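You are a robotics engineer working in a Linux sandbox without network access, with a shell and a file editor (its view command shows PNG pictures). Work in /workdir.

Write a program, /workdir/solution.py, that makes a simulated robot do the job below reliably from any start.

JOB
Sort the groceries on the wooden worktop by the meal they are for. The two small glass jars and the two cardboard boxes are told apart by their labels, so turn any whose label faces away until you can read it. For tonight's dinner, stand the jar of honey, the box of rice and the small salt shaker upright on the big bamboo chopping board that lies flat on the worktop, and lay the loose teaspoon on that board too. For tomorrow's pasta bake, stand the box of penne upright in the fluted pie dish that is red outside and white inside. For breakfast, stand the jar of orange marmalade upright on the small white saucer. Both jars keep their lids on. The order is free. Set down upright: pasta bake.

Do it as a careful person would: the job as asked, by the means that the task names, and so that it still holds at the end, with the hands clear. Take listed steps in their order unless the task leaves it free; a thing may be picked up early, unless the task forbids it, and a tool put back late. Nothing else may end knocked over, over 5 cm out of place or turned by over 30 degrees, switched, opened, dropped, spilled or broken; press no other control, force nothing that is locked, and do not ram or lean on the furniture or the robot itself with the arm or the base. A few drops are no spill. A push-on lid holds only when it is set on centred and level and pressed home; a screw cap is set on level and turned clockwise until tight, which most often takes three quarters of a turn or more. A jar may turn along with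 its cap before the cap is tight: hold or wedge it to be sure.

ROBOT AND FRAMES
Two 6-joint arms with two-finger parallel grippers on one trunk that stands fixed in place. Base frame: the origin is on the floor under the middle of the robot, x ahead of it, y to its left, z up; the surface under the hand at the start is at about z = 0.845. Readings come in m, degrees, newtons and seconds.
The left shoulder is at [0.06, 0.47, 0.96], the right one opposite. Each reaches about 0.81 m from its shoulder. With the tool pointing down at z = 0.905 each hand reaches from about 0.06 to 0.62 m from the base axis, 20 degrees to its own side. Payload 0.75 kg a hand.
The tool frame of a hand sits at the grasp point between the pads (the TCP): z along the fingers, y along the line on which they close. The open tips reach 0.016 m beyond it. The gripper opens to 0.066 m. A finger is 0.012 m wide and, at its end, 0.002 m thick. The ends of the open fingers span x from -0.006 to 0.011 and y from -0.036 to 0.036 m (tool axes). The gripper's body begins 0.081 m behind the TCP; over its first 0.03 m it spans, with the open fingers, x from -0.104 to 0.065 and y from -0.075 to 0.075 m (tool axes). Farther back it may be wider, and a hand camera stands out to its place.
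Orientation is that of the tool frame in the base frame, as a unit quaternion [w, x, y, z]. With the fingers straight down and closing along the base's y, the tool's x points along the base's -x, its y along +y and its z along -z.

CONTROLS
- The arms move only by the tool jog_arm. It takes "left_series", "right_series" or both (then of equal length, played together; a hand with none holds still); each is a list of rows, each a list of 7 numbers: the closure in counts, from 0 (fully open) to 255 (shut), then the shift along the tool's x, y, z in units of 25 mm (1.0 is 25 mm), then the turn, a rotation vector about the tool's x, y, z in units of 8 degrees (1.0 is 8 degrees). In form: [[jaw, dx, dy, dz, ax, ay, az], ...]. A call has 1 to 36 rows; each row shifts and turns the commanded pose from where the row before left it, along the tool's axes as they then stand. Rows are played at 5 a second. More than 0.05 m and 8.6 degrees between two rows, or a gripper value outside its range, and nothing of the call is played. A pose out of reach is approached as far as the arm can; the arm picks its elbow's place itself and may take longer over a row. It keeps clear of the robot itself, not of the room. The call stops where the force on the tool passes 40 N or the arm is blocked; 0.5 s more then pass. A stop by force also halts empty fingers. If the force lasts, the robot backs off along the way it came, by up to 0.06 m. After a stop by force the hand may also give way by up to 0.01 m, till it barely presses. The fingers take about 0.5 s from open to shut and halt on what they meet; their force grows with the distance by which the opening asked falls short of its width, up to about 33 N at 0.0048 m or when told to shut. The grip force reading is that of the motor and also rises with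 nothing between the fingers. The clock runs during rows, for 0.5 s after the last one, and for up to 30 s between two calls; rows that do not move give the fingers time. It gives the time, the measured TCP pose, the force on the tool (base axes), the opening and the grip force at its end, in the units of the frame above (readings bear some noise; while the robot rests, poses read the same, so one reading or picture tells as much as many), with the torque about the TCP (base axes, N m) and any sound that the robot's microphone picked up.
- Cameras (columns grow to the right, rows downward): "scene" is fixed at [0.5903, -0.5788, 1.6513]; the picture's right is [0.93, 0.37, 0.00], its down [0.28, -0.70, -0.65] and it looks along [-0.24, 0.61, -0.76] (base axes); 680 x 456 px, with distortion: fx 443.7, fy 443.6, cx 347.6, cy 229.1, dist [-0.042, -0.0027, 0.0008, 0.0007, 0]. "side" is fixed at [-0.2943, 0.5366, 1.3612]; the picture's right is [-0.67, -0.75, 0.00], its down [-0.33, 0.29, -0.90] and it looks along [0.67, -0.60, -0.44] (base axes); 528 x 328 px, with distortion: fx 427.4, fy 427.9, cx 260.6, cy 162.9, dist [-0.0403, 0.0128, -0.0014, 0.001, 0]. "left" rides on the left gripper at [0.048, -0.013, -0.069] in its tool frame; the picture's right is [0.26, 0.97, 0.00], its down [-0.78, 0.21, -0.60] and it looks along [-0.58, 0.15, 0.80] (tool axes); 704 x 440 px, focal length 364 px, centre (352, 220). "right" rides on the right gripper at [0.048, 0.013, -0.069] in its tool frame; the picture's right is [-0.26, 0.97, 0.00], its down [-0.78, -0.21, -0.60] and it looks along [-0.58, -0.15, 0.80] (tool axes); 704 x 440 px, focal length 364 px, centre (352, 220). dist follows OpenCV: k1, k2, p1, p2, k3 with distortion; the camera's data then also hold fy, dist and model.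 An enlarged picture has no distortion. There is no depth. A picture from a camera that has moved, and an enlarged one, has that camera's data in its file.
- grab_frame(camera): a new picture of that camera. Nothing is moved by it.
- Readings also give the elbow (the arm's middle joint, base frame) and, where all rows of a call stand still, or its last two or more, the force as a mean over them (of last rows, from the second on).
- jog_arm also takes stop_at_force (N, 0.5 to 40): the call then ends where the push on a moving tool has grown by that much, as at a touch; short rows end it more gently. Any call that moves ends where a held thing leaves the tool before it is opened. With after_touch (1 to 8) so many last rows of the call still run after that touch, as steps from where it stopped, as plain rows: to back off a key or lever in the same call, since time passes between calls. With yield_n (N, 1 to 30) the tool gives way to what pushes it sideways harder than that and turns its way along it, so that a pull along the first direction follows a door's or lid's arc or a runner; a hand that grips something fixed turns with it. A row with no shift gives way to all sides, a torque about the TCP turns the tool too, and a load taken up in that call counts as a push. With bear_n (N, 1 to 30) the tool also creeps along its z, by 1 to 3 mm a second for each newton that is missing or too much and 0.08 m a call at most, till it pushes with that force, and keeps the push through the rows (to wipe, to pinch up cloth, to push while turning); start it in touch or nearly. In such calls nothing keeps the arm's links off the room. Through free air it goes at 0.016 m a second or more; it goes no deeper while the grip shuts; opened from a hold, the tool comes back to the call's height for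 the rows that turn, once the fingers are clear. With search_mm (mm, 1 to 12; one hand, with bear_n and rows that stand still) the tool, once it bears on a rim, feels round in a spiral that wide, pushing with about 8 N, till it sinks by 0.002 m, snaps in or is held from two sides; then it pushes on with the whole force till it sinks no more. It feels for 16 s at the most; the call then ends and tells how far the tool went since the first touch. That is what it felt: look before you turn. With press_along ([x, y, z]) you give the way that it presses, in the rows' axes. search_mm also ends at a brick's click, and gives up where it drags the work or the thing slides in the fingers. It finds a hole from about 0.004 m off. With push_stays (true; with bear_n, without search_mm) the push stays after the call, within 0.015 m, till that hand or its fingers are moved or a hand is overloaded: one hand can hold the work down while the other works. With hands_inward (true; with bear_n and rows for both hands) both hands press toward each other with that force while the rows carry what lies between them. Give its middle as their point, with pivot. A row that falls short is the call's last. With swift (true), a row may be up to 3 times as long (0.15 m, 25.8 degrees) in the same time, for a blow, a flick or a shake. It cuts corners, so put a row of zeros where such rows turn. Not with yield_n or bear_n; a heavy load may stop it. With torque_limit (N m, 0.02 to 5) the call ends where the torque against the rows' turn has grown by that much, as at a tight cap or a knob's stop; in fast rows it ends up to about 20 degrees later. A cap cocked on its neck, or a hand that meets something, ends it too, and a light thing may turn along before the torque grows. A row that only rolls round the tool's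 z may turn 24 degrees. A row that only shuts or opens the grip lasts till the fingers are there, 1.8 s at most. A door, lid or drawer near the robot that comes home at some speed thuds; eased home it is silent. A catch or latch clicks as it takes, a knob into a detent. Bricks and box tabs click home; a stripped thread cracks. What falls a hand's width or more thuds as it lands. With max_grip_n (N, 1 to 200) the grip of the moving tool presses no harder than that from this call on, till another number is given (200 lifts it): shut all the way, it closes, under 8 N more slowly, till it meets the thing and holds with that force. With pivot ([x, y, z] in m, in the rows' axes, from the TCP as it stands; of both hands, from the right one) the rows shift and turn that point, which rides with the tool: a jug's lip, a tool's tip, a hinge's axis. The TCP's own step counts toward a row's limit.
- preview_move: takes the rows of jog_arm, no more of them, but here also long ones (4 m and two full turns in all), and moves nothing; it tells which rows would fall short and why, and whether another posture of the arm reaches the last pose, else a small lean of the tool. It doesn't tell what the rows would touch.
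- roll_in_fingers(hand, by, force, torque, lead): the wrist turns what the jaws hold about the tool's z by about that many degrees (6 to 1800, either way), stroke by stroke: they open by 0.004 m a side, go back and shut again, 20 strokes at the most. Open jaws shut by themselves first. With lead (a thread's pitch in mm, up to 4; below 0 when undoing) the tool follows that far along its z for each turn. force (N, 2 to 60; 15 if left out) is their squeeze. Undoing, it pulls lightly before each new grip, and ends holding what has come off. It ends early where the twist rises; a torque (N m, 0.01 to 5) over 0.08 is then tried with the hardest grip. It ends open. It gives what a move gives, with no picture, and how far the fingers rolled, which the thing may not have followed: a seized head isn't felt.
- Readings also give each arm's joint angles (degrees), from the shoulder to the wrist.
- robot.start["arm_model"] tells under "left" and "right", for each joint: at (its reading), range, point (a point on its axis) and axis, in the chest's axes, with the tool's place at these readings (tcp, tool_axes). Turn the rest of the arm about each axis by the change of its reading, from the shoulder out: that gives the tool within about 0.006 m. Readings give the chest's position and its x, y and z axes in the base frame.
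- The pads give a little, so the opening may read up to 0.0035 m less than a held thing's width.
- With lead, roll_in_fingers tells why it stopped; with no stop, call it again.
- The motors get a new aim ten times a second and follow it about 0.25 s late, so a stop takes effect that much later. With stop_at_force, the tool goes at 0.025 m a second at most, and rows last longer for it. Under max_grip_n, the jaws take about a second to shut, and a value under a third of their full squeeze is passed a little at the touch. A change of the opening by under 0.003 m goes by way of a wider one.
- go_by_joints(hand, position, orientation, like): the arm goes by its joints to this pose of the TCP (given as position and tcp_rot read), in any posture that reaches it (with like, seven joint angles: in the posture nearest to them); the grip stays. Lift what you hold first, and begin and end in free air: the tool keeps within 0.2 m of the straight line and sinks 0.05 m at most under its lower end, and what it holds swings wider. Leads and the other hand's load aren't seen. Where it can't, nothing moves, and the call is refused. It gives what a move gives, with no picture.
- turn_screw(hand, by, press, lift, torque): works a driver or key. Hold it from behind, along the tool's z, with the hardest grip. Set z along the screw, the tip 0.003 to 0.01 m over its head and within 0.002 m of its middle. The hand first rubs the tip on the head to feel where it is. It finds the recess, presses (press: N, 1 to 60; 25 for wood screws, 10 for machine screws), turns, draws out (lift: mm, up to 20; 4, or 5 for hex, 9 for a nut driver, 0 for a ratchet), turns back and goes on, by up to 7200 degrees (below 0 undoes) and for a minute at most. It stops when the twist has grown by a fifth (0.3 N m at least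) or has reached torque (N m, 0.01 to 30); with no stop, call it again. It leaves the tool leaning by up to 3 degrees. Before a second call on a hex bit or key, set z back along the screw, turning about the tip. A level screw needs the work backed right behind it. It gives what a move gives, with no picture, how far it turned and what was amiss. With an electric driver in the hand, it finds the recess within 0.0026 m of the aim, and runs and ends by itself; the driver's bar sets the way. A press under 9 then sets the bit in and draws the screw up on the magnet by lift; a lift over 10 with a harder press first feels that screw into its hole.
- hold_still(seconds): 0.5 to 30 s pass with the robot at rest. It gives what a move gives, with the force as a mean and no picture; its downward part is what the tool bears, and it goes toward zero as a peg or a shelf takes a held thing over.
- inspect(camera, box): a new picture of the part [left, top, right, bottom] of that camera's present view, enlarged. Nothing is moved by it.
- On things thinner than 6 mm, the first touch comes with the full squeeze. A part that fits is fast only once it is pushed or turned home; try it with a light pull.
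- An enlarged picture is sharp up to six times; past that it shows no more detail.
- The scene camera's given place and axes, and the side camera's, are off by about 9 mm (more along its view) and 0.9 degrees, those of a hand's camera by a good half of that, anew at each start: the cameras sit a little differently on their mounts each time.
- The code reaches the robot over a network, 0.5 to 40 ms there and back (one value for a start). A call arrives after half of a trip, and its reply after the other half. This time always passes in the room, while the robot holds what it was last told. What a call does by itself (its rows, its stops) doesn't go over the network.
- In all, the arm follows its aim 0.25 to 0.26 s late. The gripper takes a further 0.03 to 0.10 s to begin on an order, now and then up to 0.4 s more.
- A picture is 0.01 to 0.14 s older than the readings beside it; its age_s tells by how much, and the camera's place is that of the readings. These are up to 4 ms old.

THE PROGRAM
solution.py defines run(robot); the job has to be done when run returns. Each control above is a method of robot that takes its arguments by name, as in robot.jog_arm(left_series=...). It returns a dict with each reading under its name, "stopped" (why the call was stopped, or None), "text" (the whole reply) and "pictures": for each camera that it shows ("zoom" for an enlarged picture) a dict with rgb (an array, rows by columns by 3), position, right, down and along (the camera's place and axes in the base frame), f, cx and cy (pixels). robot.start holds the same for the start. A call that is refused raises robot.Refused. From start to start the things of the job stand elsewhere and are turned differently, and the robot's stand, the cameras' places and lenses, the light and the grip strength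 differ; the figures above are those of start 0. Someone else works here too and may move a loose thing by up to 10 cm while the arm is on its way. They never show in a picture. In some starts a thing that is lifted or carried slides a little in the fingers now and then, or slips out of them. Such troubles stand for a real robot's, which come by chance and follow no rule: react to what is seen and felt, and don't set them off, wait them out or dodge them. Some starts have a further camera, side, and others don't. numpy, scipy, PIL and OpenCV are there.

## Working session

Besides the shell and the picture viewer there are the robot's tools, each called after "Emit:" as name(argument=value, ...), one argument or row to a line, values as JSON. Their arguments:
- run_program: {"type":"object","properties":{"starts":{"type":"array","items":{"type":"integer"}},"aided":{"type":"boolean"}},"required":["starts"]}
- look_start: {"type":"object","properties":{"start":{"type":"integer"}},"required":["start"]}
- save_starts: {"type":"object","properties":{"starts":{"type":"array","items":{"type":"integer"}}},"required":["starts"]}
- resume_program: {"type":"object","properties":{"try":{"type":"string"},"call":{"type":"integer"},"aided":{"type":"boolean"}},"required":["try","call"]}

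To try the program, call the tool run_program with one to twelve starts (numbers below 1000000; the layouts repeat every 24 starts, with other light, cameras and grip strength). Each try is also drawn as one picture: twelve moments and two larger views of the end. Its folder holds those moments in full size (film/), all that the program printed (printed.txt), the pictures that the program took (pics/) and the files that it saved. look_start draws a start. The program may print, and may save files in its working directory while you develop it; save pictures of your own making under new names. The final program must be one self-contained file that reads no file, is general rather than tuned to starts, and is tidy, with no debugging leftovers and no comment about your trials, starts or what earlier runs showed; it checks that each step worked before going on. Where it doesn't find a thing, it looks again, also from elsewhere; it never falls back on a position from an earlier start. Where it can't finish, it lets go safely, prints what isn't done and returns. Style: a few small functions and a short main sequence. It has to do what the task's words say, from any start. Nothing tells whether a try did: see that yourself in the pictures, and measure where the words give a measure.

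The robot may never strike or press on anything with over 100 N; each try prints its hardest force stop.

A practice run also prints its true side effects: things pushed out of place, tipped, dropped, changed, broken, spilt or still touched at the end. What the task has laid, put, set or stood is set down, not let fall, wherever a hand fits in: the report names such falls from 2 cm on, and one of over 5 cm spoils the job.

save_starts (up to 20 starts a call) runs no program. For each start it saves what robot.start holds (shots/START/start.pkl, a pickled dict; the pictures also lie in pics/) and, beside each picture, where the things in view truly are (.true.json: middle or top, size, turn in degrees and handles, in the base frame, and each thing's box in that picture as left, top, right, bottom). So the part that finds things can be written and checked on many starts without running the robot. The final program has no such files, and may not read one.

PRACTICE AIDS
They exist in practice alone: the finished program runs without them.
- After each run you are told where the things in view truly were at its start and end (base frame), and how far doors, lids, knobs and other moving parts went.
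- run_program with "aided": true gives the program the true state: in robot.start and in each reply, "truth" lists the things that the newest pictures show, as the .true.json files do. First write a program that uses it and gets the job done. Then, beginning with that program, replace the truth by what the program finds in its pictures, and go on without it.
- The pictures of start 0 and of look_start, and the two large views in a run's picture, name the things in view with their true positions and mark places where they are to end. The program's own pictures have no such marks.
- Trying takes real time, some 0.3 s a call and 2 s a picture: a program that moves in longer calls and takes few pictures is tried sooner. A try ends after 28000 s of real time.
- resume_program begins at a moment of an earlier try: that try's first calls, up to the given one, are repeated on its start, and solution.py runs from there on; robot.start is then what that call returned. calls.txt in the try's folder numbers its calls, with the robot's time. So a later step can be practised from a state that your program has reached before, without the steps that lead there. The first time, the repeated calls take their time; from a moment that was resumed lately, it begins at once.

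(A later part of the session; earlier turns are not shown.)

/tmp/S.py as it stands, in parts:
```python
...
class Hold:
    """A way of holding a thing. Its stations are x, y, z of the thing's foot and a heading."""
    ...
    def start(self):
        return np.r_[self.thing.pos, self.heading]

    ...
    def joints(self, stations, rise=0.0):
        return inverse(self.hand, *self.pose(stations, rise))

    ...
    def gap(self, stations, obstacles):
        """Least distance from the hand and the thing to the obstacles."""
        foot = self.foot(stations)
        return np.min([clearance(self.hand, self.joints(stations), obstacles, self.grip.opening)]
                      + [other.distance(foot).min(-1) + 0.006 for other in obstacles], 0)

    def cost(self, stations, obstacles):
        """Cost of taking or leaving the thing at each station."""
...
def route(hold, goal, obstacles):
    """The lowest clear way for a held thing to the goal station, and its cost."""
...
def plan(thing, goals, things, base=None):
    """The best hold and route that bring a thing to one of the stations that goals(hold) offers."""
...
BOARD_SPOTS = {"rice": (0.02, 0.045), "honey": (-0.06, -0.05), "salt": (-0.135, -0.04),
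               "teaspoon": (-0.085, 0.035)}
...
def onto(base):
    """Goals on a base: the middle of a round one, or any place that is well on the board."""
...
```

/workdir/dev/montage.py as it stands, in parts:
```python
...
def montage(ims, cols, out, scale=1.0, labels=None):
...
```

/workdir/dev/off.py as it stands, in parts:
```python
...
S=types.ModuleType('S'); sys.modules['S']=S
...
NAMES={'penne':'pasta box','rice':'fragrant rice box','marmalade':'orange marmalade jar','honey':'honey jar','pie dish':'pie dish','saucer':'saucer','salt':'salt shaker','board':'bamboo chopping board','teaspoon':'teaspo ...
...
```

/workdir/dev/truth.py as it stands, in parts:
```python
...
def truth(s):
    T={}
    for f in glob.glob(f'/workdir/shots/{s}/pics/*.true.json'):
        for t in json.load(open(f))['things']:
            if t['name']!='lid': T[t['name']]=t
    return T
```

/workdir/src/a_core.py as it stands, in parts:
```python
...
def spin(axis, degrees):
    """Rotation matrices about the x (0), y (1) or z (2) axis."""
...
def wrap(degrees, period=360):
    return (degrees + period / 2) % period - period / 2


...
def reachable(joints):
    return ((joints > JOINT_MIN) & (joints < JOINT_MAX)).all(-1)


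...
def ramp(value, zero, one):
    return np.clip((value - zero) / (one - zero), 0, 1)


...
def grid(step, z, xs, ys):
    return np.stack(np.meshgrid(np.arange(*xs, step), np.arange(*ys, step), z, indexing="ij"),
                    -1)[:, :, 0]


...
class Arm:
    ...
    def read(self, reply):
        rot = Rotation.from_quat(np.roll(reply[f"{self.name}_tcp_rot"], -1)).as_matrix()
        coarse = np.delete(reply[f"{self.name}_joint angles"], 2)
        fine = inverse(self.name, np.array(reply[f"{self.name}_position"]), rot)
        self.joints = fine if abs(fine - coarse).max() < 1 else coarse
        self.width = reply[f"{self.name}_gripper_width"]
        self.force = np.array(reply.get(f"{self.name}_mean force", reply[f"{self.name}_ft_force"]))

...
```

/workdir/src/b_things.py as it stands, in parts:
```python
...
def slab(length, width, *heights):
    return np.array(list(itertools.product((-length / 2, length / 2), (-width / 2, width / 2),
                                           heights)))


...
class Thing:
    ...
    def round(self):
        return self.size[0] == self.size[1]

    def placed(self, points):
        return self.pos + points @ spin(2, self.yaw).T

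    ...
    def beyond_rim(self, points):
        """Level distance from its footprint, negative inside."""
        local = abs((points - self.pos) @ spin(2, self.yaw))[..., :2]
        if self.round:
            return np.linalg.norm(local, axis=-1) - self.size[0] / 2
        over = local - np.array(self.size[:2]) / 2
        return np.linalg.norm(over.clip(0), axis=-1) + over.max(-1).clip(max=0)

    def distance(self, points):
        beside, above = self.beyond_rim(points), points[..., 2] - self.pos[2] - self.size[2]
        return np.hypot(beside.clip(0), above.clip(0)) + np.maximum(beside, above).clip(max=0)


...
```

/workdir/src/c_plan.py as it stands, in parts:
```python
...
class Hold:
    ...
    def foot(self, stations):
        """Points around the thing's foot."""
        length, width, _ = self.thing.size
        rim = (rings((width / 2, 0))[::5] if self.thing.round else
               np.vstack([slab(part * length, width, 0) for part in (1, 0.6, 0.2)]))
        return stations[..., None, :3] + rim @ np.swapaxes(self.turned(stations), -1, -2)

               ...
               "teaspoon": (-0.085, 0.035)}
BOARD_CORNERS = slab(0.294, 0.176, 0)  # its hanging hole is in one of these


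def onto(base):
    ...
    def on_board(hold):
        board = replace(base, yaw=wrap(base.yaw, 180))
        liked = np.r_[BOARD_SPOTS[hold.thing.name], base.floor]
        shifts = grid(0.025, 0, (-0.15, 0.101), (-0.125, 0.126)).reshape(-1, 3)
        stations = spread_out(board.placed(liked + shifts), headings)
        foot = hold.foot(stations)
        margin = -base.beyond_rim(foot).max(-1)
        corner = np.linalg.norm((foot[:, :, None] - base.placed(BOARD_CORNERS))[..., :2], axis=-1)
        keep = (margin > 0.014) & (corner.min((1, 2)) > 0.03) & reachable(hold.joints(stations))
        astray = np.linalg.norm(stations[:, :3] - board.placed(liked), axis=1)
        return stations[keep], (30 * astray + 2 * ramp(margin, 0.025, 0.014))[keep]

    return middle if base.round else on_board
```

```bash
cd /workdir; for f in dev/wrap.py dev/off.py dev/truth.py dev/big.py dev/t1.py dev/t5.py dev/t_survey.py dev/montage.py; do echo "#### $f"; cat $f; done
```

```text
#### dev/wrap.py


# ---- development wrapper
import pickle as _pickle, time as _time, traceback as _tb
np.set_printoptions(suppress=True, linewidth=200, precision=4)
class _Logger:
    def __init__(s, robot): s._r=robot; s.start=robot.start; s.Refused=robot.Refused; s.log=[('start',{},robot.start)]; s.truth={t['name']:t for t in robot.start.get('truth',[])}
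    def __getattr__(s, n):
        def f(**k):
            try: r=getattr(s._r,n)(**k)
            except s.Refused as e: s.log.append((n,k,str(e))); raise
            q=dict(r); q['pictures']={c:{**p,'rgb':None} for c,p in r.get('pictures',{}).items()}
            s.log.append((n,k,q)); s.last=r
            if r.get('truth'): s.truth={**s.truth,**{t['name']:t for t in r['truth']}}
            ex={a:r[a] for a in r if a not in s.start and 'mean' not in a and 'allow' not in a and a not in('taken','truth') and 'times' not in a}
            if r['stopped'] or ex: print('   [call %d %s]'%(len(s.log)-1,n), r['stopped'], ex)
            return r
        return f
_run=run
def run(robot):
    L=_Logger(robot); t=_time.time()
    try: _run(L)
    except Exception: print(_tb.format_exc())
    _pickle.dump(L.log,open('log.pkl','wb')); print('real s %.0f cpu %.0f'%(_time.time()-t,_time.process_time()))
#### dev/off.py
"""offline helpers: load the sources and a run's log"""
import sys,glob,pickle,types,os,time; sys.path.insert(0,'/workdir/dev')
import numpy as np, cv2
from montage import montage
from truth import truth
np.set_printoptions(suppress=True,linewidth=200,precision=3)
S=types.ModuleType('S'); sys.modules['S']=S
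_src=''.join(open(f).read() for f in sorted(glob.glob('/workdir/src/*.py'))); open('/tmp/S.py','w').write(_src)
exec(compile(_src,'/tmp/S.py','exec'),S.__dict__)
NAMES={'penne':'pasta box','rice':'fragrant rice box','marmalade':'orange marmalade jar','honey':'honey jar','pie dish':'pie dish','saucer':'saucer','salt':'salt shaker','board':'bamboo chopping board','teaspoon':'teaspoon'}
def load(run):
    d=f'/workdir/runs/{run}'; log=pickle.load(open(d+'/log.pkl','rb'))
    fs=sorted((f for f in glob.glob(d+'/pics/*.png') if '/000_' not in f),key=lambda f:int(os.path.basename(f).split('_')[0])); i=0
    for n,k,r in log[1:]:
        if isinstance(r,dict):
            for c,p in r['pictures'].items(): p['file']=fs[i]; i+=1
    return log
def pic(p): return {**p,'rgb':cv2.imread(p['file'])[...,::-1].copy()} if p['rgb'] is None else p
class Replay:
    class Refused(Exception): pass
    def __init__(s,run): s.log=load(run); s.start=s.log[0][2]; s.i=0
    def __getattr__(s,n):
        def f(**k):
            s.i+=1; m,_,r=s.log[s.i]; assert m==n,(s.i,m,n)
            if isinstance(r,str): raise s.Refused(r)
            return {**r,'pictures':{c:pic(p) for c,p in r['pictures'].items()}}
        return f
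def draw(view,things,im=None):
    im=view.rgb[...,::-1].copy() if im is None else im
    for t in things:
        for c,p in t.parts:
            for u in view.project(S.outline(t,p,view)[0]):
                if abs(u).max()<2000: cv2.circle(im,(int(u[0]*16),int(u[1]*16)),16,(255,0,0),-1,cv2.LINE_AA,4)
    return im
#### dev/truth.py
import json,glob,pickle
def truth(s):
    T={}
    for f in glob.glob(f'/workdir/shots/{s}/pics/*.true.json'):
        for t in json.load(open(f))['things']:
            if t['name']!='lid': T[t['name']]=t
    return T
#### dev/big.py
from off import *
MAP={0:(0.2,2.5,.2,.4),1:(5.1,4.8,.5,-.1),6:(-1.2,2,.4,1.5),14:(-2.4,7.2,.4,1.4)}
def bigviews(s):
    V=pickle.load(open(f'/workdir/dev/sol_004_start{s}.pkl','rb')); Mo=pickle.load(open(f'/workdir/dev/mount_004_start{s}.pkl','rb')); out=[]; m=MAP[s]; c=np.array([.4,0,.845])
    for v in V:
        w=object.__new__(S.View); p=v['c']; w.rgb=p['rgb']; w.focal=p['f']; w.centre=np.array([p['cx'],p['cy']])-.5; w.width=S.OPENING; w.cam=v['cam']
        w.pos=c+S.spin(2,m[2])@(v['P']-c)*(1+m[3]/100)+[m[0]/1e3,m[1]/1e3,0]; w.rot=S.spin(2,m[2])@v['RR']
        if v['cam'] in Mo: e=Mo[v['cam']]; w.tool=w.rot@e[1].T; w.tcp=w.pos-w.tool@e[0]; w.clear=w.beside_fingers()
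        else: w.clear=np.ones(w.rgb.shape[:2],np.float32)
        out.append(w)
    return out
#### dev/t1.py
from off import *
log=load('006_start0'); rb=Replay('006_start0'); arms={h:S.Arm(rb,h) for h in S.SIDE}; views=[]
for h,arm in arms.items():
    sh=[(pic(r['pictures'][h]),log[i-1][2]) for i,(n,k,r) in enumerate(log) if n=='grab_frame' and h in r['pictures']]
    arm.eye=S.eye_from_fingers([s[0] for s in sh],arm.eye)
    for p,r in sh+[(rb.start['pictures'][h],rb.start)]: arm.read(r); views.append(S.View(arm,p))
n=7; C=np.kron(np.ones((n,n)),np.diag(S.JOINT_OFFSET**2))+np.kron(np.eye(n),np.diag(S.JOINT_PLAY**2))
print(S.register(views,[],S.block_diag(C,C),0.12)); print(np.array([v.errors for v in views])[[0,6,7,13]])
T=truth(0); masks=[v.clear for v in views]; found=[]
for kind in S.KINDS:
    t0=time.time(); t=T[NAMES[kind.name]]; print(kind.name); L=[]
    for c in S.candidates(kind,views,masks,[] if kind.floor else found):
        f=S.fit(c,views,masks); e=(f.pos[:2]-t['centre'][:2])*1e3; L.append((np.hypot(*e),f))
        print('   cand %.2f fit %.2f ink %.3f'%(c.match,f.match,S.ink_share(f,views) if f.ink else 0),e.round(1),round(S.wrap(f.yaw-t['yaw']),1))
    f=min(L,key=lambda a:a[0])[1]; found.append(f); print('   %.1fs'%(time.time()-t0))
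    if f.name!='board': masks=[m*(1-cv2.dilate(S.silhouette(f,v),np.ones((5,5)))) for m,v in zip(masks,views)]
montage([draw(views[i],found) for i in (0,2,7,6)],2,'/workdir/view/a.jpg',1.3)
#### dev/t5.py
from off import *
for s in map(int,sys.argv[1:]):
    T=truth(s); W={k.name:S.replace(k,pos=np.r_[T[NAMES[k.name]]['centre'][:2],.845],yaw=T[NAMES[k.name]]['yaw']+90*(k.name=='board')) for k in S.KINDS}; o=[]; t0=time.time()
    for n,b in (('penne','pie dish'),('rice','board'),('marmalade','saucer'),('honey','board'),('salt','board'),('teaspoon','board')):
        c,h,st=S.plan(W[n],S.onto(W[b]),list(W.values()),W[b])
        if h is None: o.append(n[:3]+' NONE'); continue
        o.append('%s %.1f %s l%d h%d>%d z%.0f'%(n[:3],c,h.hand[0],h.lean,h.heading,st[-1,3],(st[:,2].max()-.845)*1e3))
        W[n]=S.replace(W[n],pos=st[-1,:3]-.02*S.UP,yaw=W[n].yaw+st[-1,3]-h.heading)
    print(s,' | '.join(o),'%.0fs'%(time.time()-t0))
#### dev/t_survey.py

def run(robot):
    arms=[Arm(robot,h) for h in SIDE]; views=[]
    for arm in arms:
        pos,rot=arm.pose(); out=(pos-shoulder(arm.name))*[1,1,0]
        arm.move(shoulder(arm.name)+out*0.3/np.linalg.norm(out)+0.23*UP,rot,step=.04)
        arm.swing(*lookout(arm.name,*LOOKOUTS[-1]))
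    for arm in arms:
        shots=[]
        for l in LOOKOUTS:
            arm.swing(*lookout(arm.name,*l)); p=arm.picture(); shots.append((p,arm.joints))
        e=arm.eye; arm.eye=eye_from_fingers([s[0] for s in shots],arm.eye)
        for p,j in shots: arm.joints=j; views.append(View(arm,p))
    n=len(LOOKOUTS); S=np.kron(np.ones((n,n)),np.diag(JOINT_OFFSET**2))+np.kron(np.eye(n),np.diag(JOINT_PLAY**2))
    print(register(views,[],block_diag(S,S),0.12))
    for arm in arms:
        E=np.array([v.errors for v in views if v.arm is arm]); print(E.mean(0).round(2),E.std(0).round(2),arm.eye[0])
#### dev/montage.py
import sys, cv2, numpy as np
def montage(ims, cols, out, scale=1.0, labels=None):
    ims=[cv2.imread(i) if isinstance(i,str) else i.copy() for i in ims]
    h=max(i.shape[0] for i in ims); w=max(i.shape[1] for i in ims)
    rows=(len(ims)+cols-1)//cols
    M=np.zeros((rows*h,cols*w,3),np.uint8)
    for k,i in enumerate(ims):
        if i.ndim==2: i=cv2.cvtColor(i,cv2.COLOR_GRAY2BGR)
        if labels: cv2.putText(i,str(labels[k]),(5,22),0,0.7,(0,0,0),4); cv2.putText(i,str(labels[k]),(5,22),0,0.7,(0,255,255),2)
        M[(k//cols)*h:(k//cols)*h+i.shape[0],(k%cols)*w:(k%cols)*w+i.shape[1]]=i
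    if scale!=1: M=cv2.resize(M,None,fx=scale,fy=scale,interpolation=cv2.INTER_AREA if scale<1 else cv2.INTER_CUBIC)
    cv2.imwrite(out,M)
if __name__=='__main__':
    out,cols,scale=sys.argv[1],int(sys.argv[2]),float(sys.argv[3])
    fs=sys.argv[4:]
    montage(fs,cols,out,scale,[f.replace('shots/','').replace('/pics/',' ').replace('.png','')[-28:] for f in fs])
```

View /workdir/start0/pics/000_scene.png

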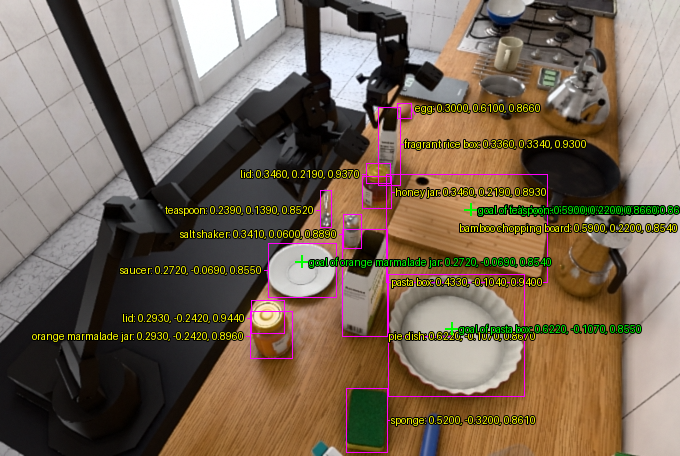

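```bash
cd /workdir; python3 - <<'E'
import re
p='src/b_things.py'; s=open(p).read()
s=s.replace('''        beside, above = self.beyond_rim(points), points[..., 2] - self.pos[2] - self.size[2]
''','''        beside = self.beyond_rim(points)
        top = np.interp(beside, (-0.035, -0.015), (self.floor or self.size[2], self.size[2]))
        above = points[..., 2] - self.pos[2] - top
''')
open(p,'w').write(s)
E
cd dev; cat > t6.py <<'E'
from off import *
s=int(sys.argv[1])
T=truth(s); W={k.name:S.replace(k,pos=np.r_[T[NAMES[k.name]]['centre'][:2],.845],yaw=T[NAMES[k.name]]['yaw']+90*(k.name=='board')) for k in S.KINDS}
t=W['teaspoon']; others=[w for w in W.values() if w is not t]
for hand in S.SIDE:
  for lean in (0,15,30):
    for h in (t.yaw,t.yaw+180):
        H=S.Hold(hand,t,S.wrap(h),lean)
        print(hand,lean,round(h),H.joints(H.start),H.gap(H.start[None],others),H.cost(H.start[None],others))
        st,c=S.onto(W['board'])(H); print(len(st), np.sort(H.cost(st,[o for o in others if o.name!='board']))[:3])
E
python3 t6.py 0; python3 t5.py 0 1 2
```

```text
left 0 -67 [ 61.538  13.731 112.092  -0.     54.178 174.538] [-1.] [1.798e+308]
307 [0. 0. 0.]
left 0 113 [ 61.653  14.964 110.192   0.     54.844  -5.347] [0.021] [1.643]
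307 [0. 0. 0.]
left 15 -67 [ 60.621   6.535 124.683   2.955  33.906 171.384] [-1.] [1.798e+308]
274 [0. 0. 0.]
left 15 113 [62.313 24.187 97.071 -1.263 73.698 -4.173] [0.021] [1.566]
274 [0. 0. 0.]
left 30 -67 [ 59.448   2.334 136.386  18.285  12.09  155.545] [0.015] [4.156]
235 [0.037 0.037 0.037]
left 30 113 [62.794 34.46  83.742 -2.102 91.73  -3.707] [0.015] [7.122]
235 [0.037 0.037 0.037]
right 0 -67 [73.849    nan    nan    nan    nan    nan] [-1.] [inf]
0 []
right 0 113 [73.39   nan   nan   nan   nan   nan] [-1.] [inf]
0 []
right 15 -67 [76.701    nan    nan    nan    nan    nan] [-1.] [inf]
0 []
right 15 113 [ 70.076  61.06   28.836  10.338  79.178 136.104] [0.021] [inf]
0 []
right 30 -67 [79.04   nan   nan   nan   nan   nan] [-1.] [inf]
0 []
right 30 113 [ 66.587  49.351  55.79   25.898  56.016 122.519] [0.015] [7.122]
0 []
0 pen 4.5 r l50 h92>45 z68 | ric 3.8 l l40 h-77>-30 z38 | mar 2.1 r l0 h0>0 z43 | hon 1.8 l l15 h15>15 z38 | sal 2.3 l l0 h150>150 z38 | tea NONE 12s
1 pen 4.9 r l66 h90>60 z68 | ric 2.4 l l30 h35>0 z38 | mar 2.1 r l0 h90>90 z43 | hon 2.1 l l15 h15>15 z38 | sal 4.6 l l15 h-15>-15 z38 | tea NONE 13s
2 pen 4.5 r l50 h97>60 z68 | ric 3.0 l l30 h16>0 z38 | mar 2.1 r l0 h105>105 z43 | hon 2.1 l l15 h15>15 z38 | sal 4.2 l l15 h-90>-45 z38 | tea NONE 12s
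```

```bash
cd /workdir/dev; cat >> t6.py <<'E'
print(S.plan(t,S.onto(W['board']),list(W.values()),W['board'])[0])
H=S.Hold('left',t,t.yaw+180,0); st,c=S.onto(W['board'])(H); c=c+H.cost(st,[o for o in others if o.name!='board']); k=c.argmin(); print(st[k],c[k]); print(S.route(H,st[k],others))
E
python3 t6.py 0 | tail -40 | tail -n +1 | tail -45
```

```text
0 []
right 30 113 [ 66.587  49.351  55.79   25.898  56.016 122.519] [0.015] [7.122]
0 []
7.827858225268548
[   0.505    0.255    0.863 -150.   ] 3.3306690738754696e-15
(np.float64(6.185000000000017), array([[  0.239,   0.139,   0.88 , 113.   ],
       [  0.239,   0.139,   0.894, 113.   ],
       [  0.239,   0.139,   0.909, 113.   ],
       [  0.239,   0.139,   0.924, 113.   ],
       [  0.239,   0.139,   0.938, 113.   ],
       [  0.239,   0.139,   0.953, 113.   ],
       [  0.253,   0.136,   0.953, 117.042],
       [  0.268,   0.133,   0.953, 121.083],
       [  0.282,   0.131,   0.953, 125.125],
       [  0.297,   0.128,   0.953, 129.167],
       [  0.311,   0.125,   0.953, 133.208],
       [  0.325,   0.122,   0.953, 137.25 ],
       [  0.34 ,   0.119,   0.953, 141.292],
       [  0.354,   0.117,   0.953, 145.333],
       [  0.369,   0.114,   0.953, 149.375],
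       [  0.383,   0.111,   0.953, 153.417],
       [  0.398,   0.108,   0.953, 157.458],
       [  0.412,   0.105,   0.953, 161.5  ],
       [  0.42 ,   0.118,   0.953, 165.542],
       [  0.427,   0.13 ,   0.953, 169.583],
       [  0.435,   0.143,   0.953, 173.625],
       [  0.443,   0.155,   0.953, 177.667],
       [  0.451,   0.168,   0.953, 181.708],
       [  0.458,   0.18 ,   0.953, 185.75 ],
       [  0.466,   0.193,   0.953, 189.792],
       [  0.474,   0.205,   0.953, 193.833],
       [  0.482,   0.218,   0.953, 197.875],
       [  0.489,   0.23 ,   0.953, 201.917],
       [  0.497,   0.243,   0.953, 205.958],
       [  0.505,   0.255,   0.953, 210.   ],
       [  0.505,   0.255,   0.939, 210.   ],
       [  0.505,   0.255,   0.925, 210.   ],
       [  0.505,   0.255,   0.911, 210.   ],
       [  0.505,   0.255,   0.897, 210.   ],
       [  0.505,   0.255,   0.883, 210.   ]]))
```

```bash
cd /workdir/dev; sed -i "s/(('penne','pie dish'),('rice','board'),('marmalade','saucer'),('honey','board'),('salt','board'),('teaspoon','board'))/(('penne','pie dish'),('marmalade','saucer'),('teaspoon','board'),('rice','board'),('honey','board'),('salt','board'))/" t5.py; (python3 t5.py $(seq 0 11) > /tmp/a.txt &  python3 t5.py $(seq 12 23) > /tmp/b.txt; wait); cat /tmp/a.txt /tmp/b.txt
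```

```text
0 pen 4.5 r l50 h92>45 z68 | mar 2.1 r l0 h0>0 z43 | tea 7.8 l l0 h113>210 z108 | ric 5.5 l l58 h-77>-75 z53 | hon 2.1 l l15 h0>0 z38 | sal 16.6 l l30 h-90>-300 z53 19s
1 pen 4.9 r l66 h90>60 z68 | mar 2.1 r l0 h90>90 z43 | tea 10.0 l l15 h-99>-105 z148 | ric 3.9 l l40 h35>15 z53 | hon 5.6 l l40 h30>30 z53 | sal 6.8 l l0 h-75>-75 z38 13s
2 pen 4.5 r l50 h97>60 z68 | mar 2.1 r l0 h105>105 z43 | tea 22.5 l l30 h73>75 z108 | ric 3.3 l l30 h16>0 z53 | hon 4.9 l l50 h30>30 z53 | sal 5.8 l l15 h-90>-60 z38 9s
3 pen 4.7 r l58 h74>60 z68 | mar 2.1 r l0 h90>90 z43 | tea 10.1 l l15 h87>90 z148 | ric 3.1 l l30 h48>0 z53 | hon 7.2 l l40 h75>30 z53 | sal 4.8 l l0 h15>0 z38 15s
4 pen 4.3 r l40 h90>45 z68 | mar 2.1 r l0 h0>0 z43 | tea 15.0 l l30 h-79>-75 z148 | ric 3.3 l l40 h59>15 z53 | hon 11.2 l l50 h15>30 z53 | sal 3.8 l l30 h-75>-75 z38 11s
5 pen 5.6 r l50 h87>45 z68 | mar 2.1 r l0 h0>0 z43 | tea NONE | ric 3.3 l l40 h-71>-60 z38 | hon 2.7 l l30 h0>0 z38 | sal 3.0 l l0 h165>150 z38 9s
6 pen 7.1 r l66 h90>45 z68 | mar 2.4 r l15 h0>0 z43 | tea NONE | ric 3.4 l l58 h62>0 z38 | hon 2.7 l l50 h0>0 z38 | sal 4.1 l l40 h-60>-45 z38 6s
7 pen 4.6 r l50 h90>45 z68 | mar 2.1 r l0 h0>0 z43 | tea 11.0 l l30 h-9>-15 z108 | ric 7.1 l l50 h-25>-30 z38 | hon 2.1 l l15 h-15>-15 z38 | sal 2.4 l l0 h150>150 z38 13s
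8 pen 5.8 r l66 h90>60 z68 | mar 2.1 r l0 h0>0 z43 | tea 19.0 l l15 h-96>-90 z108 | ric 4.1 l l40 h97>0 z53 | hon 6.7 l l50 h15>30 z53 | sal 5.7 l l0 h0>30 z38 12s
9 pen 4.2 r l40 h90>60 z68 | mar 2.1 r l0 h0>0 z43 | tea 13.1 l l15 h80>255 z148 | ric 4.4 l l50 h-77>-60 z53 | hon 7.4 l l40 h0>0 z53 | sal 5.9 l l40 h-90>-90 z38 11s
10 pen 4.9 r l66 h85>45 z68 | mar 2.1 r l0 h0>0 z43 | tea 12.8 l l15 h-47>-15 z148 | ric 6.5 l l58 h73>-15 z38 | hon 4.0 l l30 h-75>-75 z38 | sal 8.7 l l30 h-75>-60 z38 10s
11 pen 4.3 r l40 h90>45 z68 | mar 2.1 r l0 h0>0 z43 | tea 11.4 l l15 h-81>-90 z108 | ric 4.9 l l50 h-33>-15 z53 | hon 5.9 r l50 h0>30 z53 | sal 5.4 l l15 h-90>-75 z38 12s
12 pen 4.5 r l50 h83>45 z68 | mar 2.1 r l0 h0>0 z43 | tea 12.3 l l15 h53>45 z148 | ric 5.4 l l50 h-12>-15 z53 | hon 6.6 l l40 h15>15 z53 | sal 5.7 l l30 h-15>-15 z38 15s
13 pen 4.5 r l50 h90>60 z68 | mar 2.1 r l0 h0>0 z43 | tea 10.5 l l0 h91>180 z148 | ric 4.7 l l58 h-82>-75 z53 | hon 1.9 l l15 h0>0 z38 | sal 5.3 l l15 h-30>-15 z38 15s
14 pen 4.5 r l50 h91>45 z68 | mar 2.1 r l0 h0>0 z43 | tea NONE | ric 5.3 l l40 h0>0 z38 | hon 2.7 l l30 h15>15 z38 | sal 3.7 l l0 h165>165 z38 9s
15 pen 5.2 r l66 h90>60 z68 | mar 2.1 r l0 h0>0 z43 | tea 8.6 l l15 h-78>-75 z148 | ric 4.0 l l40 h83>0 z38 | hon 12.3 l l50 h0>15 z53 | sal 3.5 l l15 h-75>-75 z38 11s
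16 pen 4.3 r l40 h90>45 z68 | mar 2.1 r l0 h0>0 z43 | tea 4.7 l l0 h41>45 z53 | ric 4.5 l l40 h-90>-45 z53 | hon 2.8 l l15 h-15>-15 z53 | sal 15.0 l l30 h-15>-15 z38 15s
17 pen 5.3 r l58 h90>45 z68 | mar 2.4 r l15 h0>0 z43 | tea 19.2 l l15 h86>45 z148 | ric 4.9 l l50 h82>0 z53 | hon 3.8 l l40 h15>15 z53 | sal 5.8 l l15 h-75>-60 z38 9s
18 pen 5.2 r l58 h90>60 z68 | mar 2.1 r l0 h90>90 z43 | tea 10.9 l l0 h81>210 z148 | ric 4.9 l l40 h2>30 z53 | hon 3.8 l l30 h30>30 z53 | sal NONE 13s
19 pen 4.7 r l40 h87>45 z68 | mar 2.1 r l0 h0>0 z43 | tea 12.0 l l15 h73>45 z108 | ric 4.5 l l50 h22>0 z53 | hon 2.9 l l30 h0>15 z53 | sal 14.2 l l0 h45>60 z38 19s
20 pen 4.8 r l40 h4>15 z68 | mar 2.1 r l0 h0>0 z43 | tea 15.4 l l15 h77>45 z108 | ric 5.9 l l50 h-10>-15 z53 | hon 6.6 l l40 h15>15 z53 | sal 4.8 l l15 h-75>-75 z38 10s
21 pen 4.5 r l50 h90>60 z68 | mar 2.1 r l0 h105>120 z43 | tea NONE | ric 2.9 l l40 h74>-15 z38 | hon 4.2 l l30 h0>0 z38 | sal 2.8 l l15 h0>-15 z38 10s
22 pen 4.6 r l50 h90>45 z68 | mar 2.1 r l0 h0>0 z43 | tea 4.4 l l0 h-175>-150 z78 | ric 5.0 l l58 h57>30 z53 | hon 6.1 l l30 h0>0 z53 | sal NONE 11s
23 pen 5.3 r l66 h77>45 z68 | mar 2.1 r l0 h0>0 z43 | tea NONE | ric 3.5 l l50 h-83>-30 z38 | hon 3.8 l l30 h-15>-15 z38 | sal 7.1 l l15 h0>-15 z38 10s
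```

```bash
cd /workdir/dev; cat > lay.py <<'E'
from off import *
ims=[]
for s in range(24):
    T=truth(s); im=np.full((340,520,3),255,np.uint8)
    P=lambda p:(int((0.65-p[1])*400),int((0.95-p[0])*400))
    for n,t in T.items():
        if 'size' not in t or 'centre' not in t: continue
        c=np.array(t['centre']); sz=t['size']; 
        col={'pasta box':(0,160,0),'fragrant rice box':(160,160,0),'orange marmalade jar':(0,120,255),'honey jar':(0,200,220),'teaspoon':(255,0,0),'salt shaker':(255,0,255)}.get(n,(120,120,120))
        if abs(sz[0]-sz[1])<.004: cv2.circle(im,P(c),int(sz[0]*200),col,2)
        else:
            R=S.spin(2,t.get('yaw',0))[:2,:2]; pts=np.array([P(c[:2]+R@[a*sz[0]/2,b*sz[1]/2]) for a,b in((1,1),(1,-1),(-1,-1),(-1,1))]); cv2.polylines(im,[pts],True,col,2)
    cv2.rectangle(im,(0,0),(519,339),(0,0,0),1)
    ims.append(im)
montage(ims,4,'/workdir/view/lay.png',0.9,list(range(24)))
E
python3 lay.py
```

```text
(no output)
```

View /workdir/view/lay.png

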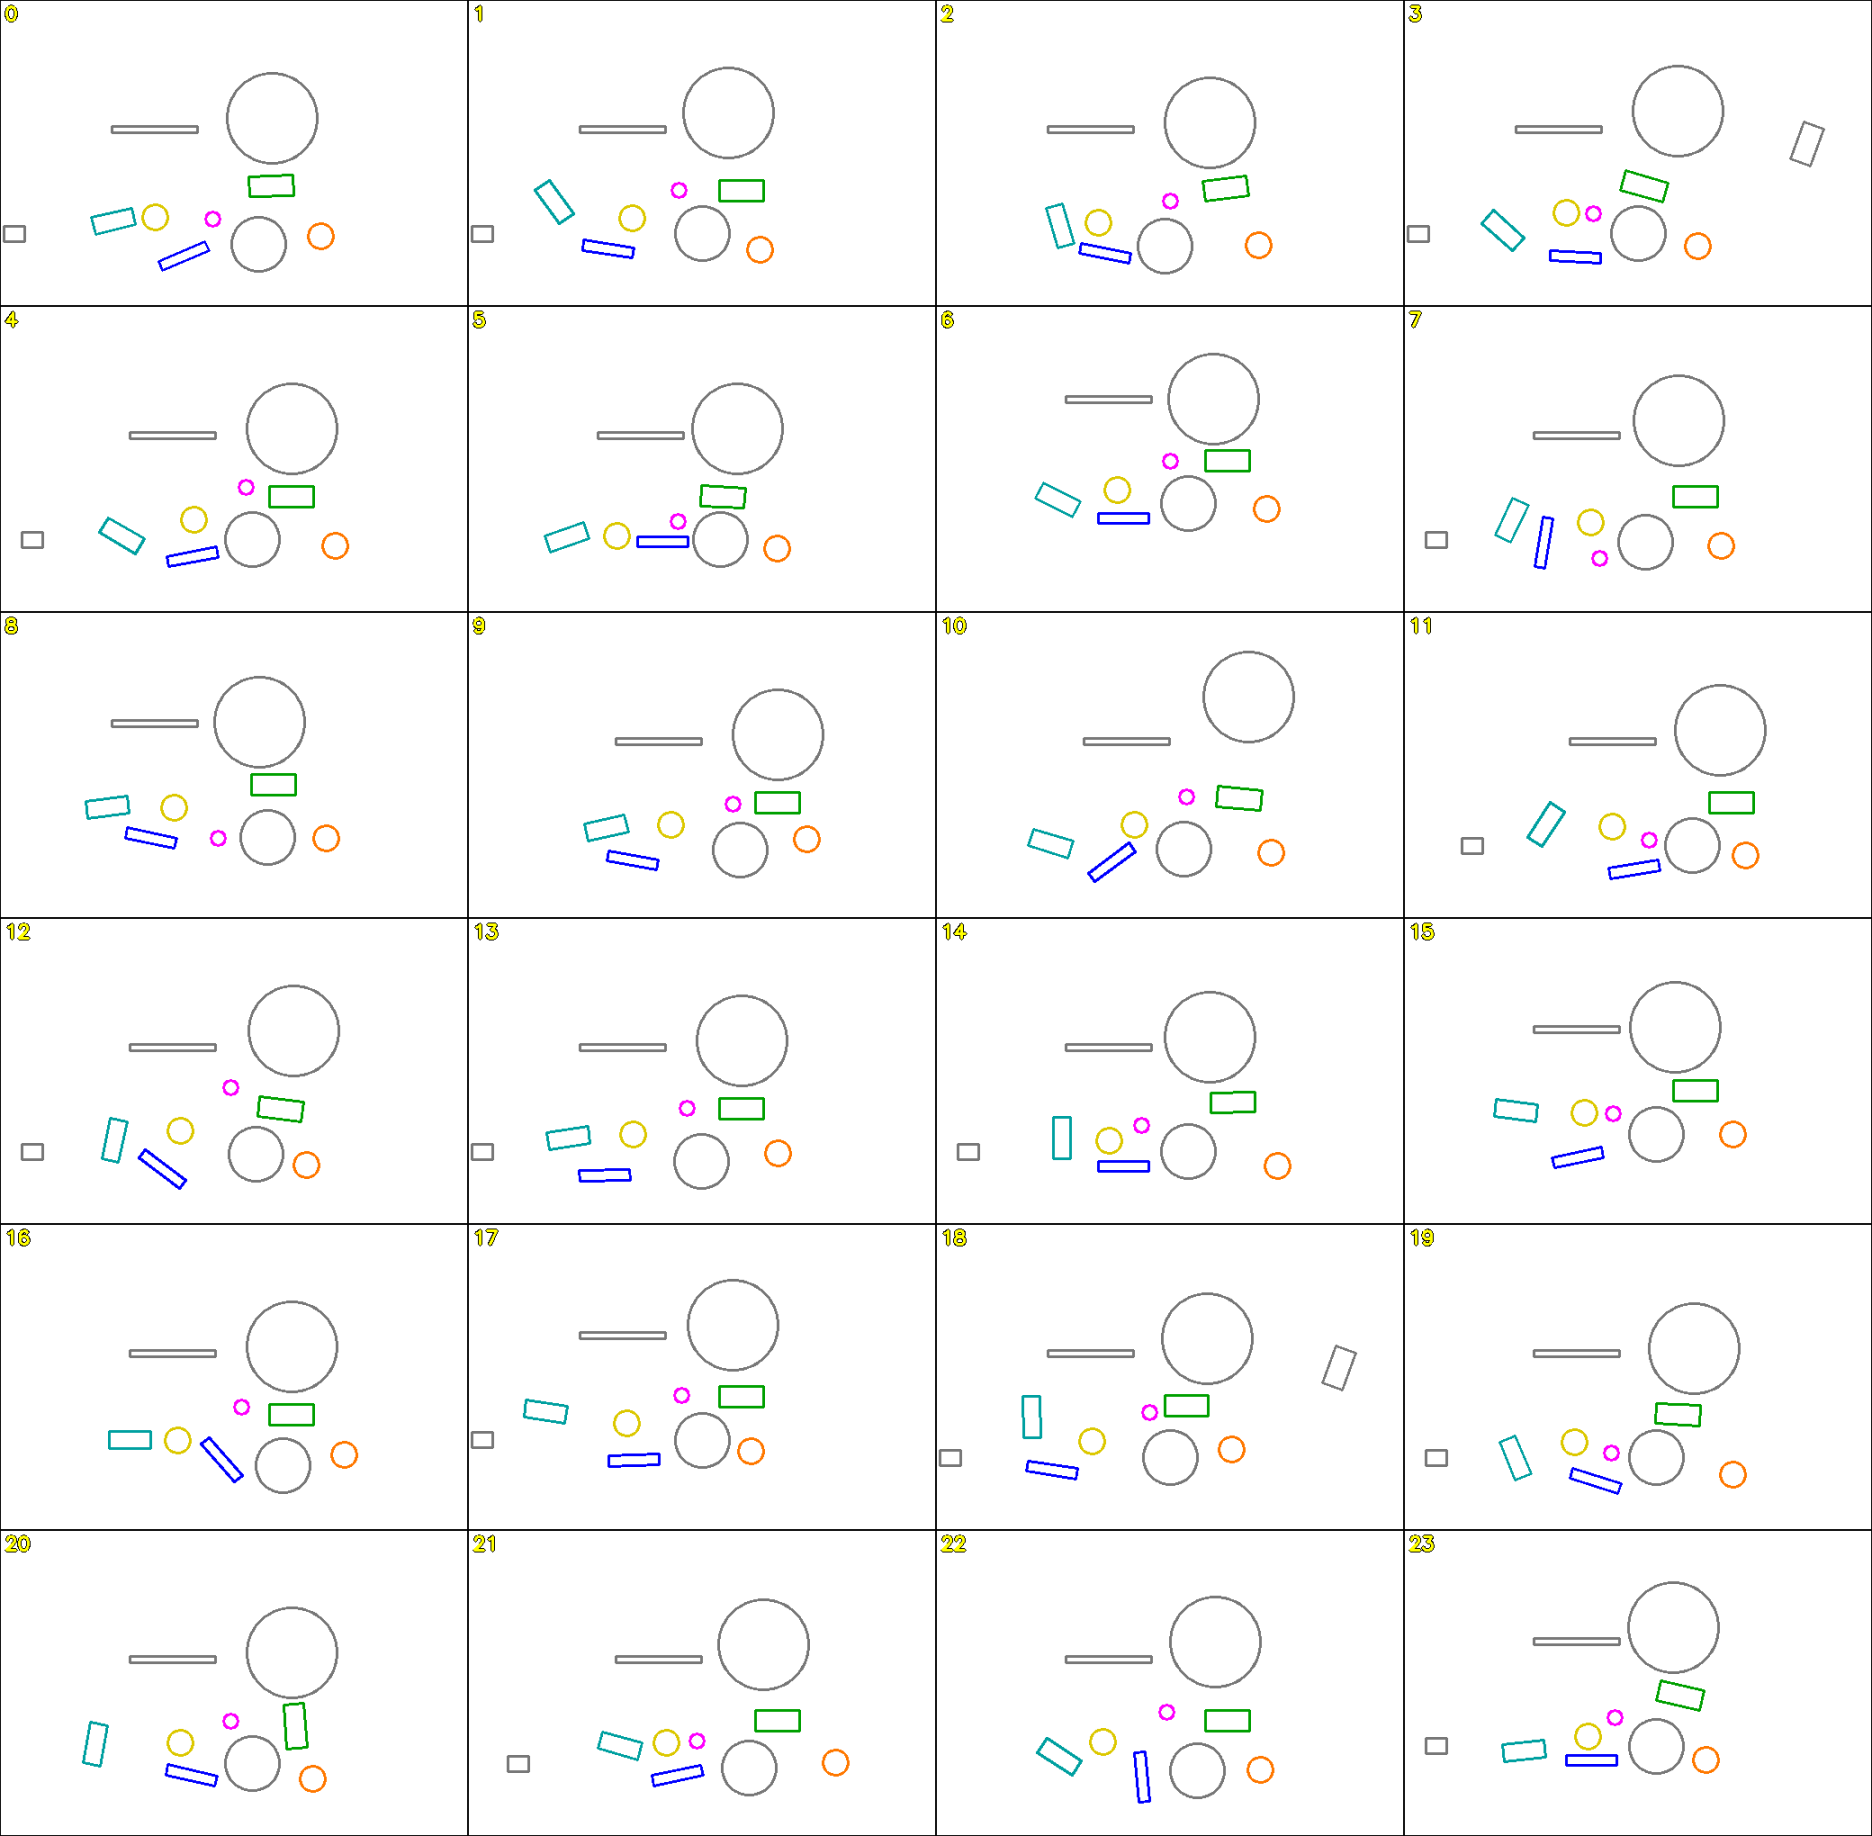

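```bash
cd /workdir/dev; cat > t5.py <<'E'
from off import *
if os.environ.get('SP'): S.BOARD_SPOTS.update(eval(os.environ['SP']))
for s in map(int,sys.argv[1:]):
    T=truth(s); W={k.name:S.replace(k,pos=np.r_[T[NAMES[k.name]]['centre'][:2],.845],yaw=T[NAMES[k.name]]['yaw']+90*(k.name=='board')) for k in S.KINDS}; o=[]; t0=time.time()
    for n,b in (('penne','pie dish'),('marmalade','saucer'),('rice','board'),('honey','board'),('salt','board'),('teaspoon','board')):
        c,h,st=S.plan(W[n],S.onto(W[b]),list(W.values()),W[b])
        if h is None: o.append(n[:3]+' NONE'); continue
        if b=='board': o.append('%s %.1f %s l%d h%d>%d z%.0f (%d,%d)'%(n[:3],c,h.hand[0],h.lean,h.heading,st[-1,3],(st[:,2].max()-.845)*1e3,*(st[-1,:2]-W[b].pos[:2])*1e3))
        W[n]=S.replace(W[n],pos=st[-1,:3]-.02*S.UP,yaw=W[n].yaw+st[-1,3]-h.heading)
    print(s,W['board'].pos[:2],' | '.join(o),'%.0fs'%(time.time()-t0))
E
export OMP_NUM_THREADS=1
L="0 5 6 9 11 22"
(SP='dict(rice=(.05,0),honey=(-.04,.068),salt=(-.05,-.065),teaspoon=(-.145,0))' python3 t5.py $L > /tmp/a.txt & SP='dict(rice=(.0,-.065),honey=(-.04,.068),salt=(-.12,.07),teaspoon=(-.145,-.02))' python3 t5.py $L > /tmp/b.txt; wait); cat /tmp/a.txt /tmp/b.txt
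```

```text
0 [0.59 0.22] ric 3.5 l l40 h-77>-45 z38 (49,0) | hon 3.3 l l30 h0>0 z38 (-65,43) | sal 2.7 l l40 h-15>30 z38 (-50,-65) | tea NONE 14s
5 [0.59 0.17] ric 2.8 l l50 h-71>-45 z38 (49,0) | hon 3.8 l l30 h0>0 z38 (-65,42) | sal 3.9 l l40 h-15>30 z38 (-50,-65) | tea NONE 12s
6 [0.69 0.17] ric 4.6 l l58 h62>-15 z38 (25,0) | hon 3.9 l l30 h0>0 z38 (-90,42) | sal 15.3 l l30 h-60>-90 z38 (-125,-40) | tea NONE 8s
9 [0.59 0.12] ric 3.2 l l50 h-77>-45 z38 (49,0) | hon 4.5 l l15 h-15>-15 z38 (-65,42) | sal 4.6 r l40 h90>60 z38 (-75,-65) | tea NONE 10s
11 [0.59 0.07] ric 5.3 l l50 h-33>-15 z38 (25,24) | hon 4.6 l l30 h0>0 z38 (-90,42) | sal 3.1 r l40 h-30>30 z38 (-50,-65) | tea NONE 10s
22 [0.59 0.17] ric 3.4 l l50 h57>-15 z38 (49,0) | hon 5.9 l l30 h0>0 z38 (-65,42) | sal 4.0 l l40 h-15>30 z38 (-50,-65) | tea NONE 12s
0 [0.59 0.22] ric 4.7 l l30 h-77>-45 z38 (0,-15) | hon 5.1 l l30 h0>15 z38 (-114,17) | sal 11.8 l l15 h-15>75 z38 (-95,-54) | tea NONE 18s
5 [0.59 0.17] ric 4.0 l l40 h-71>-60 z38 (0,-15) | hon 5.1 l l15 h0>0 z38 (-114,17) | sal 14.1 l l40 h-90>-90 z38 (-45,69) | tea NONE 15s
6 [0.69 0.17] ric 4.5 l l58 h62>-15 z38 (0,-40) | hon 3.8 l l30 h-60>-45 z38 (-40,67) | sal 5.6 l l40 h-75>-45 z38 (-120,-30) | tea NONE 7s
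9 [0.59 0.12] ric 4.5 l l40 h-77>-60 z38 (-25,-15) | hon 7.1 l l30 h15>15 z38 (-114,-32) | sal 4.4 l l40 h-75>-60 z38 (-95,69) | tea NONE 10s
11 [0.59 0.07] ric 5.2 l l50 h-33>-30 z38 (-25,-40) | hon 4.6 l l30 h-75>-75 z38 (-40,67) | sal 3.4 l l30 h-45>0 z38 (-120,44) | tea NONE 11s
22 [0.59 0.17] ric 3.6 l l50 h57>0 z38 (0,-65) | hon 5.3 l l15 h-75>-75 z38 (-40,42) | sal 3.8 l l30 h0>0 z38 (-120,44) | tea NONE 13s
```

```bash
cd /workdir; python3 - <<'E'
p='src/c_plan.py'; s=open(p).read()
s=s.replace('''BOARD_CORNERS = slab(0.294, 0.176, 0)  # its hanging hole is in one of these
''','''BOARD_HOLES = np.array([[-0.147, 0.088, 0], [0.147, -0.088, 0]])  # whichever way round it lies
''').replace('''        corner = np.linalg.norm((foot[:, :, None] - base.placed(BOARD_CORNERS))[..., :2], axis=-1)
        keep = (margin > 0.014) & (corner.min((1, 2)) > 0.03) & reachable(hold.joints(stations))
        astray = np.linalg.norm(stations[:, :3] - board.placed(liked), axis=1)
        return stations[keep], (30 * astray + 2 * ramp(margin, 0.025, 0.014))[keep]
''','''        hole = np.linalg.norm((foot[:, :, None] - base.placed(BOARD_HOLES))[..., :2], axis=-1)
        keep = (margin > 0.014) & (hole.min((1, 2)) > 0.03) & reachable(hold.joints(stations))
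        astray = np.linalg.norm(stations[:, :3] - board.placed(liked), axis=1)
        return stations[keep], (100 * astray + 2 * ramp(margin, 0.025, 0.014))[keep]
''').replace("grid(0.025, 0, (-0.15, 0.101), (-0.125, 0.126))","grid(0.02, 0, (-0.16, 0.101), (-0.14, 0.141))")
open(p,'w').write(s)
E
cd dev; export OMP_NUM_THREADS=1
L="0 5 6 9 11 22"
(SP='dict(rice=(.06,0),honey=(-.045,.058),salt=(-.045,-.065),teaspoon=(-.142,-.025))' python3 t5.py $L > /tmp/a.txt & SP='dict(rice=(.06,0),honey=(-.12,-.055),salt=(-.04,-.06),teaspoon=(-.04,.08))' python3 t5.py $L > /tmp/b.txt; wait); cat /tmp/a.txt /tmp/b.txt
```

```text
0 [0.59 0.22] ric 3.7 l l50 h-77>-60 z38 (59,0) | hon 2.3 l l30 h0>0 z38 (-45,58) | sal 2.0 l l15 h-15>0 z38 (-45,-65) | tea 7.5 l l0 h113>270 z38 (-142,-24) 18s
5 [0.59 0.17] ric 2.8 l l50 h-71>-45 z38 (59,0) | hon 2.9 l l30 h-60>-60 z38 (-45,57) | sal 2.9 l l30 h-15>0 z38 (-45,-65) | tea 8.1 l l0 h-90>-90 z38 (-142,-24) 13s
6 [0.69 0.17] ric 6.3 l l58 h62>-15 z38 (39,0) | hon 4.3 l l30 h0>0 z38 (-65,57) | sal 11.0 l l40 h-75>-45 z38 (-125,-65) | tea NONE 7s
9 [0.59 0.12] ric 3.4 l l50 h-77>-45 z38 (59,0) | hon 3.4 l l30 h-15>-15 z38 (-45,57) | sal 6.1 r l40 h90>60 z38 (-65,-65) | tea 18.6 l l0 h80>105 z38 (-122,-24) 11s
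11 [0.59 0.07] ric 7.1 l l50 h-33>-15 z38 (39,0) | hon 4.8 l l30 h0>-15 z38 (-65,57) | sal 3.0 r l40 h-30>30 z38 (-45,-65) | tea 8.4 l l0 h-81>-90 z38 (-142,-25) 15s
22 [0.59 0.17] ric 3.4 l l50 h57>-15 z38 (59,0) | hon 4.9 l l30 h0>0 z38 (-45,57) | sal 2.9 l l30 h0>0 z38 (-45,-65) | tea 7.1 l l0 h-175>-90 z38 (-142,-24) 18s
0 [0.59 0.22] ric 3.7 l l50 h-77>-60 z38 (59,0) | hon 1.5 l l0 h0>0 z38 (-120,-54) | sal 6.3 l l15 h-30>-15 z38 (-40,-60) | tea 11.2 l l15 h113>0 z38 (-40,79) 19s
5 [0.59 0.17] ric 2.8 l l50 h-71>-45 z38 (59,0) | hon 2.3 l l15 h0>0 z38 (-120,-54) | sal 10.6 l l30 h-30>-15 z78 (-40,-60) | tea 10.7 l l15 h-90>-360 z38 (-40,79) 14s
6 [0.69 0.17] ric 6.3 l l58 h62>-15 z38 (39,0) | hon 2.2 l l30 h-60>-60 z38 (-120,-54) | sal NONE | tea 13.4 l l15 h-90>-360 z38 (-40,79) 7s
9 [0.59 0.12] ric 3.4 l l50 h-77>-45 z38 (59,0) | hon 3.0 l l15 h-15>-15 z38 (-120,-54) | sal 15.6 l l30 h-75>-60 z53 (-60,40) | tea 30.6 l l30 h-100>-45 z148 (-40,20) 11s
11 [0.59 0.07] ric 7.1 l l50 h-33>-15 z38 (39,0) | hon 2.7 l l30 h-15>-15 z38 (-120,-55) | sal 13.7 l l30 h-90>-60 z38 (-80,40) | tea NONE 15s
22 [0.59 0.17] ric 3.4 l l50 h57>-15 z38 (59,0) | hon 4.4 l l15 h0>0 z38 (-120,-54) | sal 12.0 l l30 h0>-15 z53 (-40,-60) | tea 8.2 l l30 h5>0 z38 (-40,79) 16s
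```

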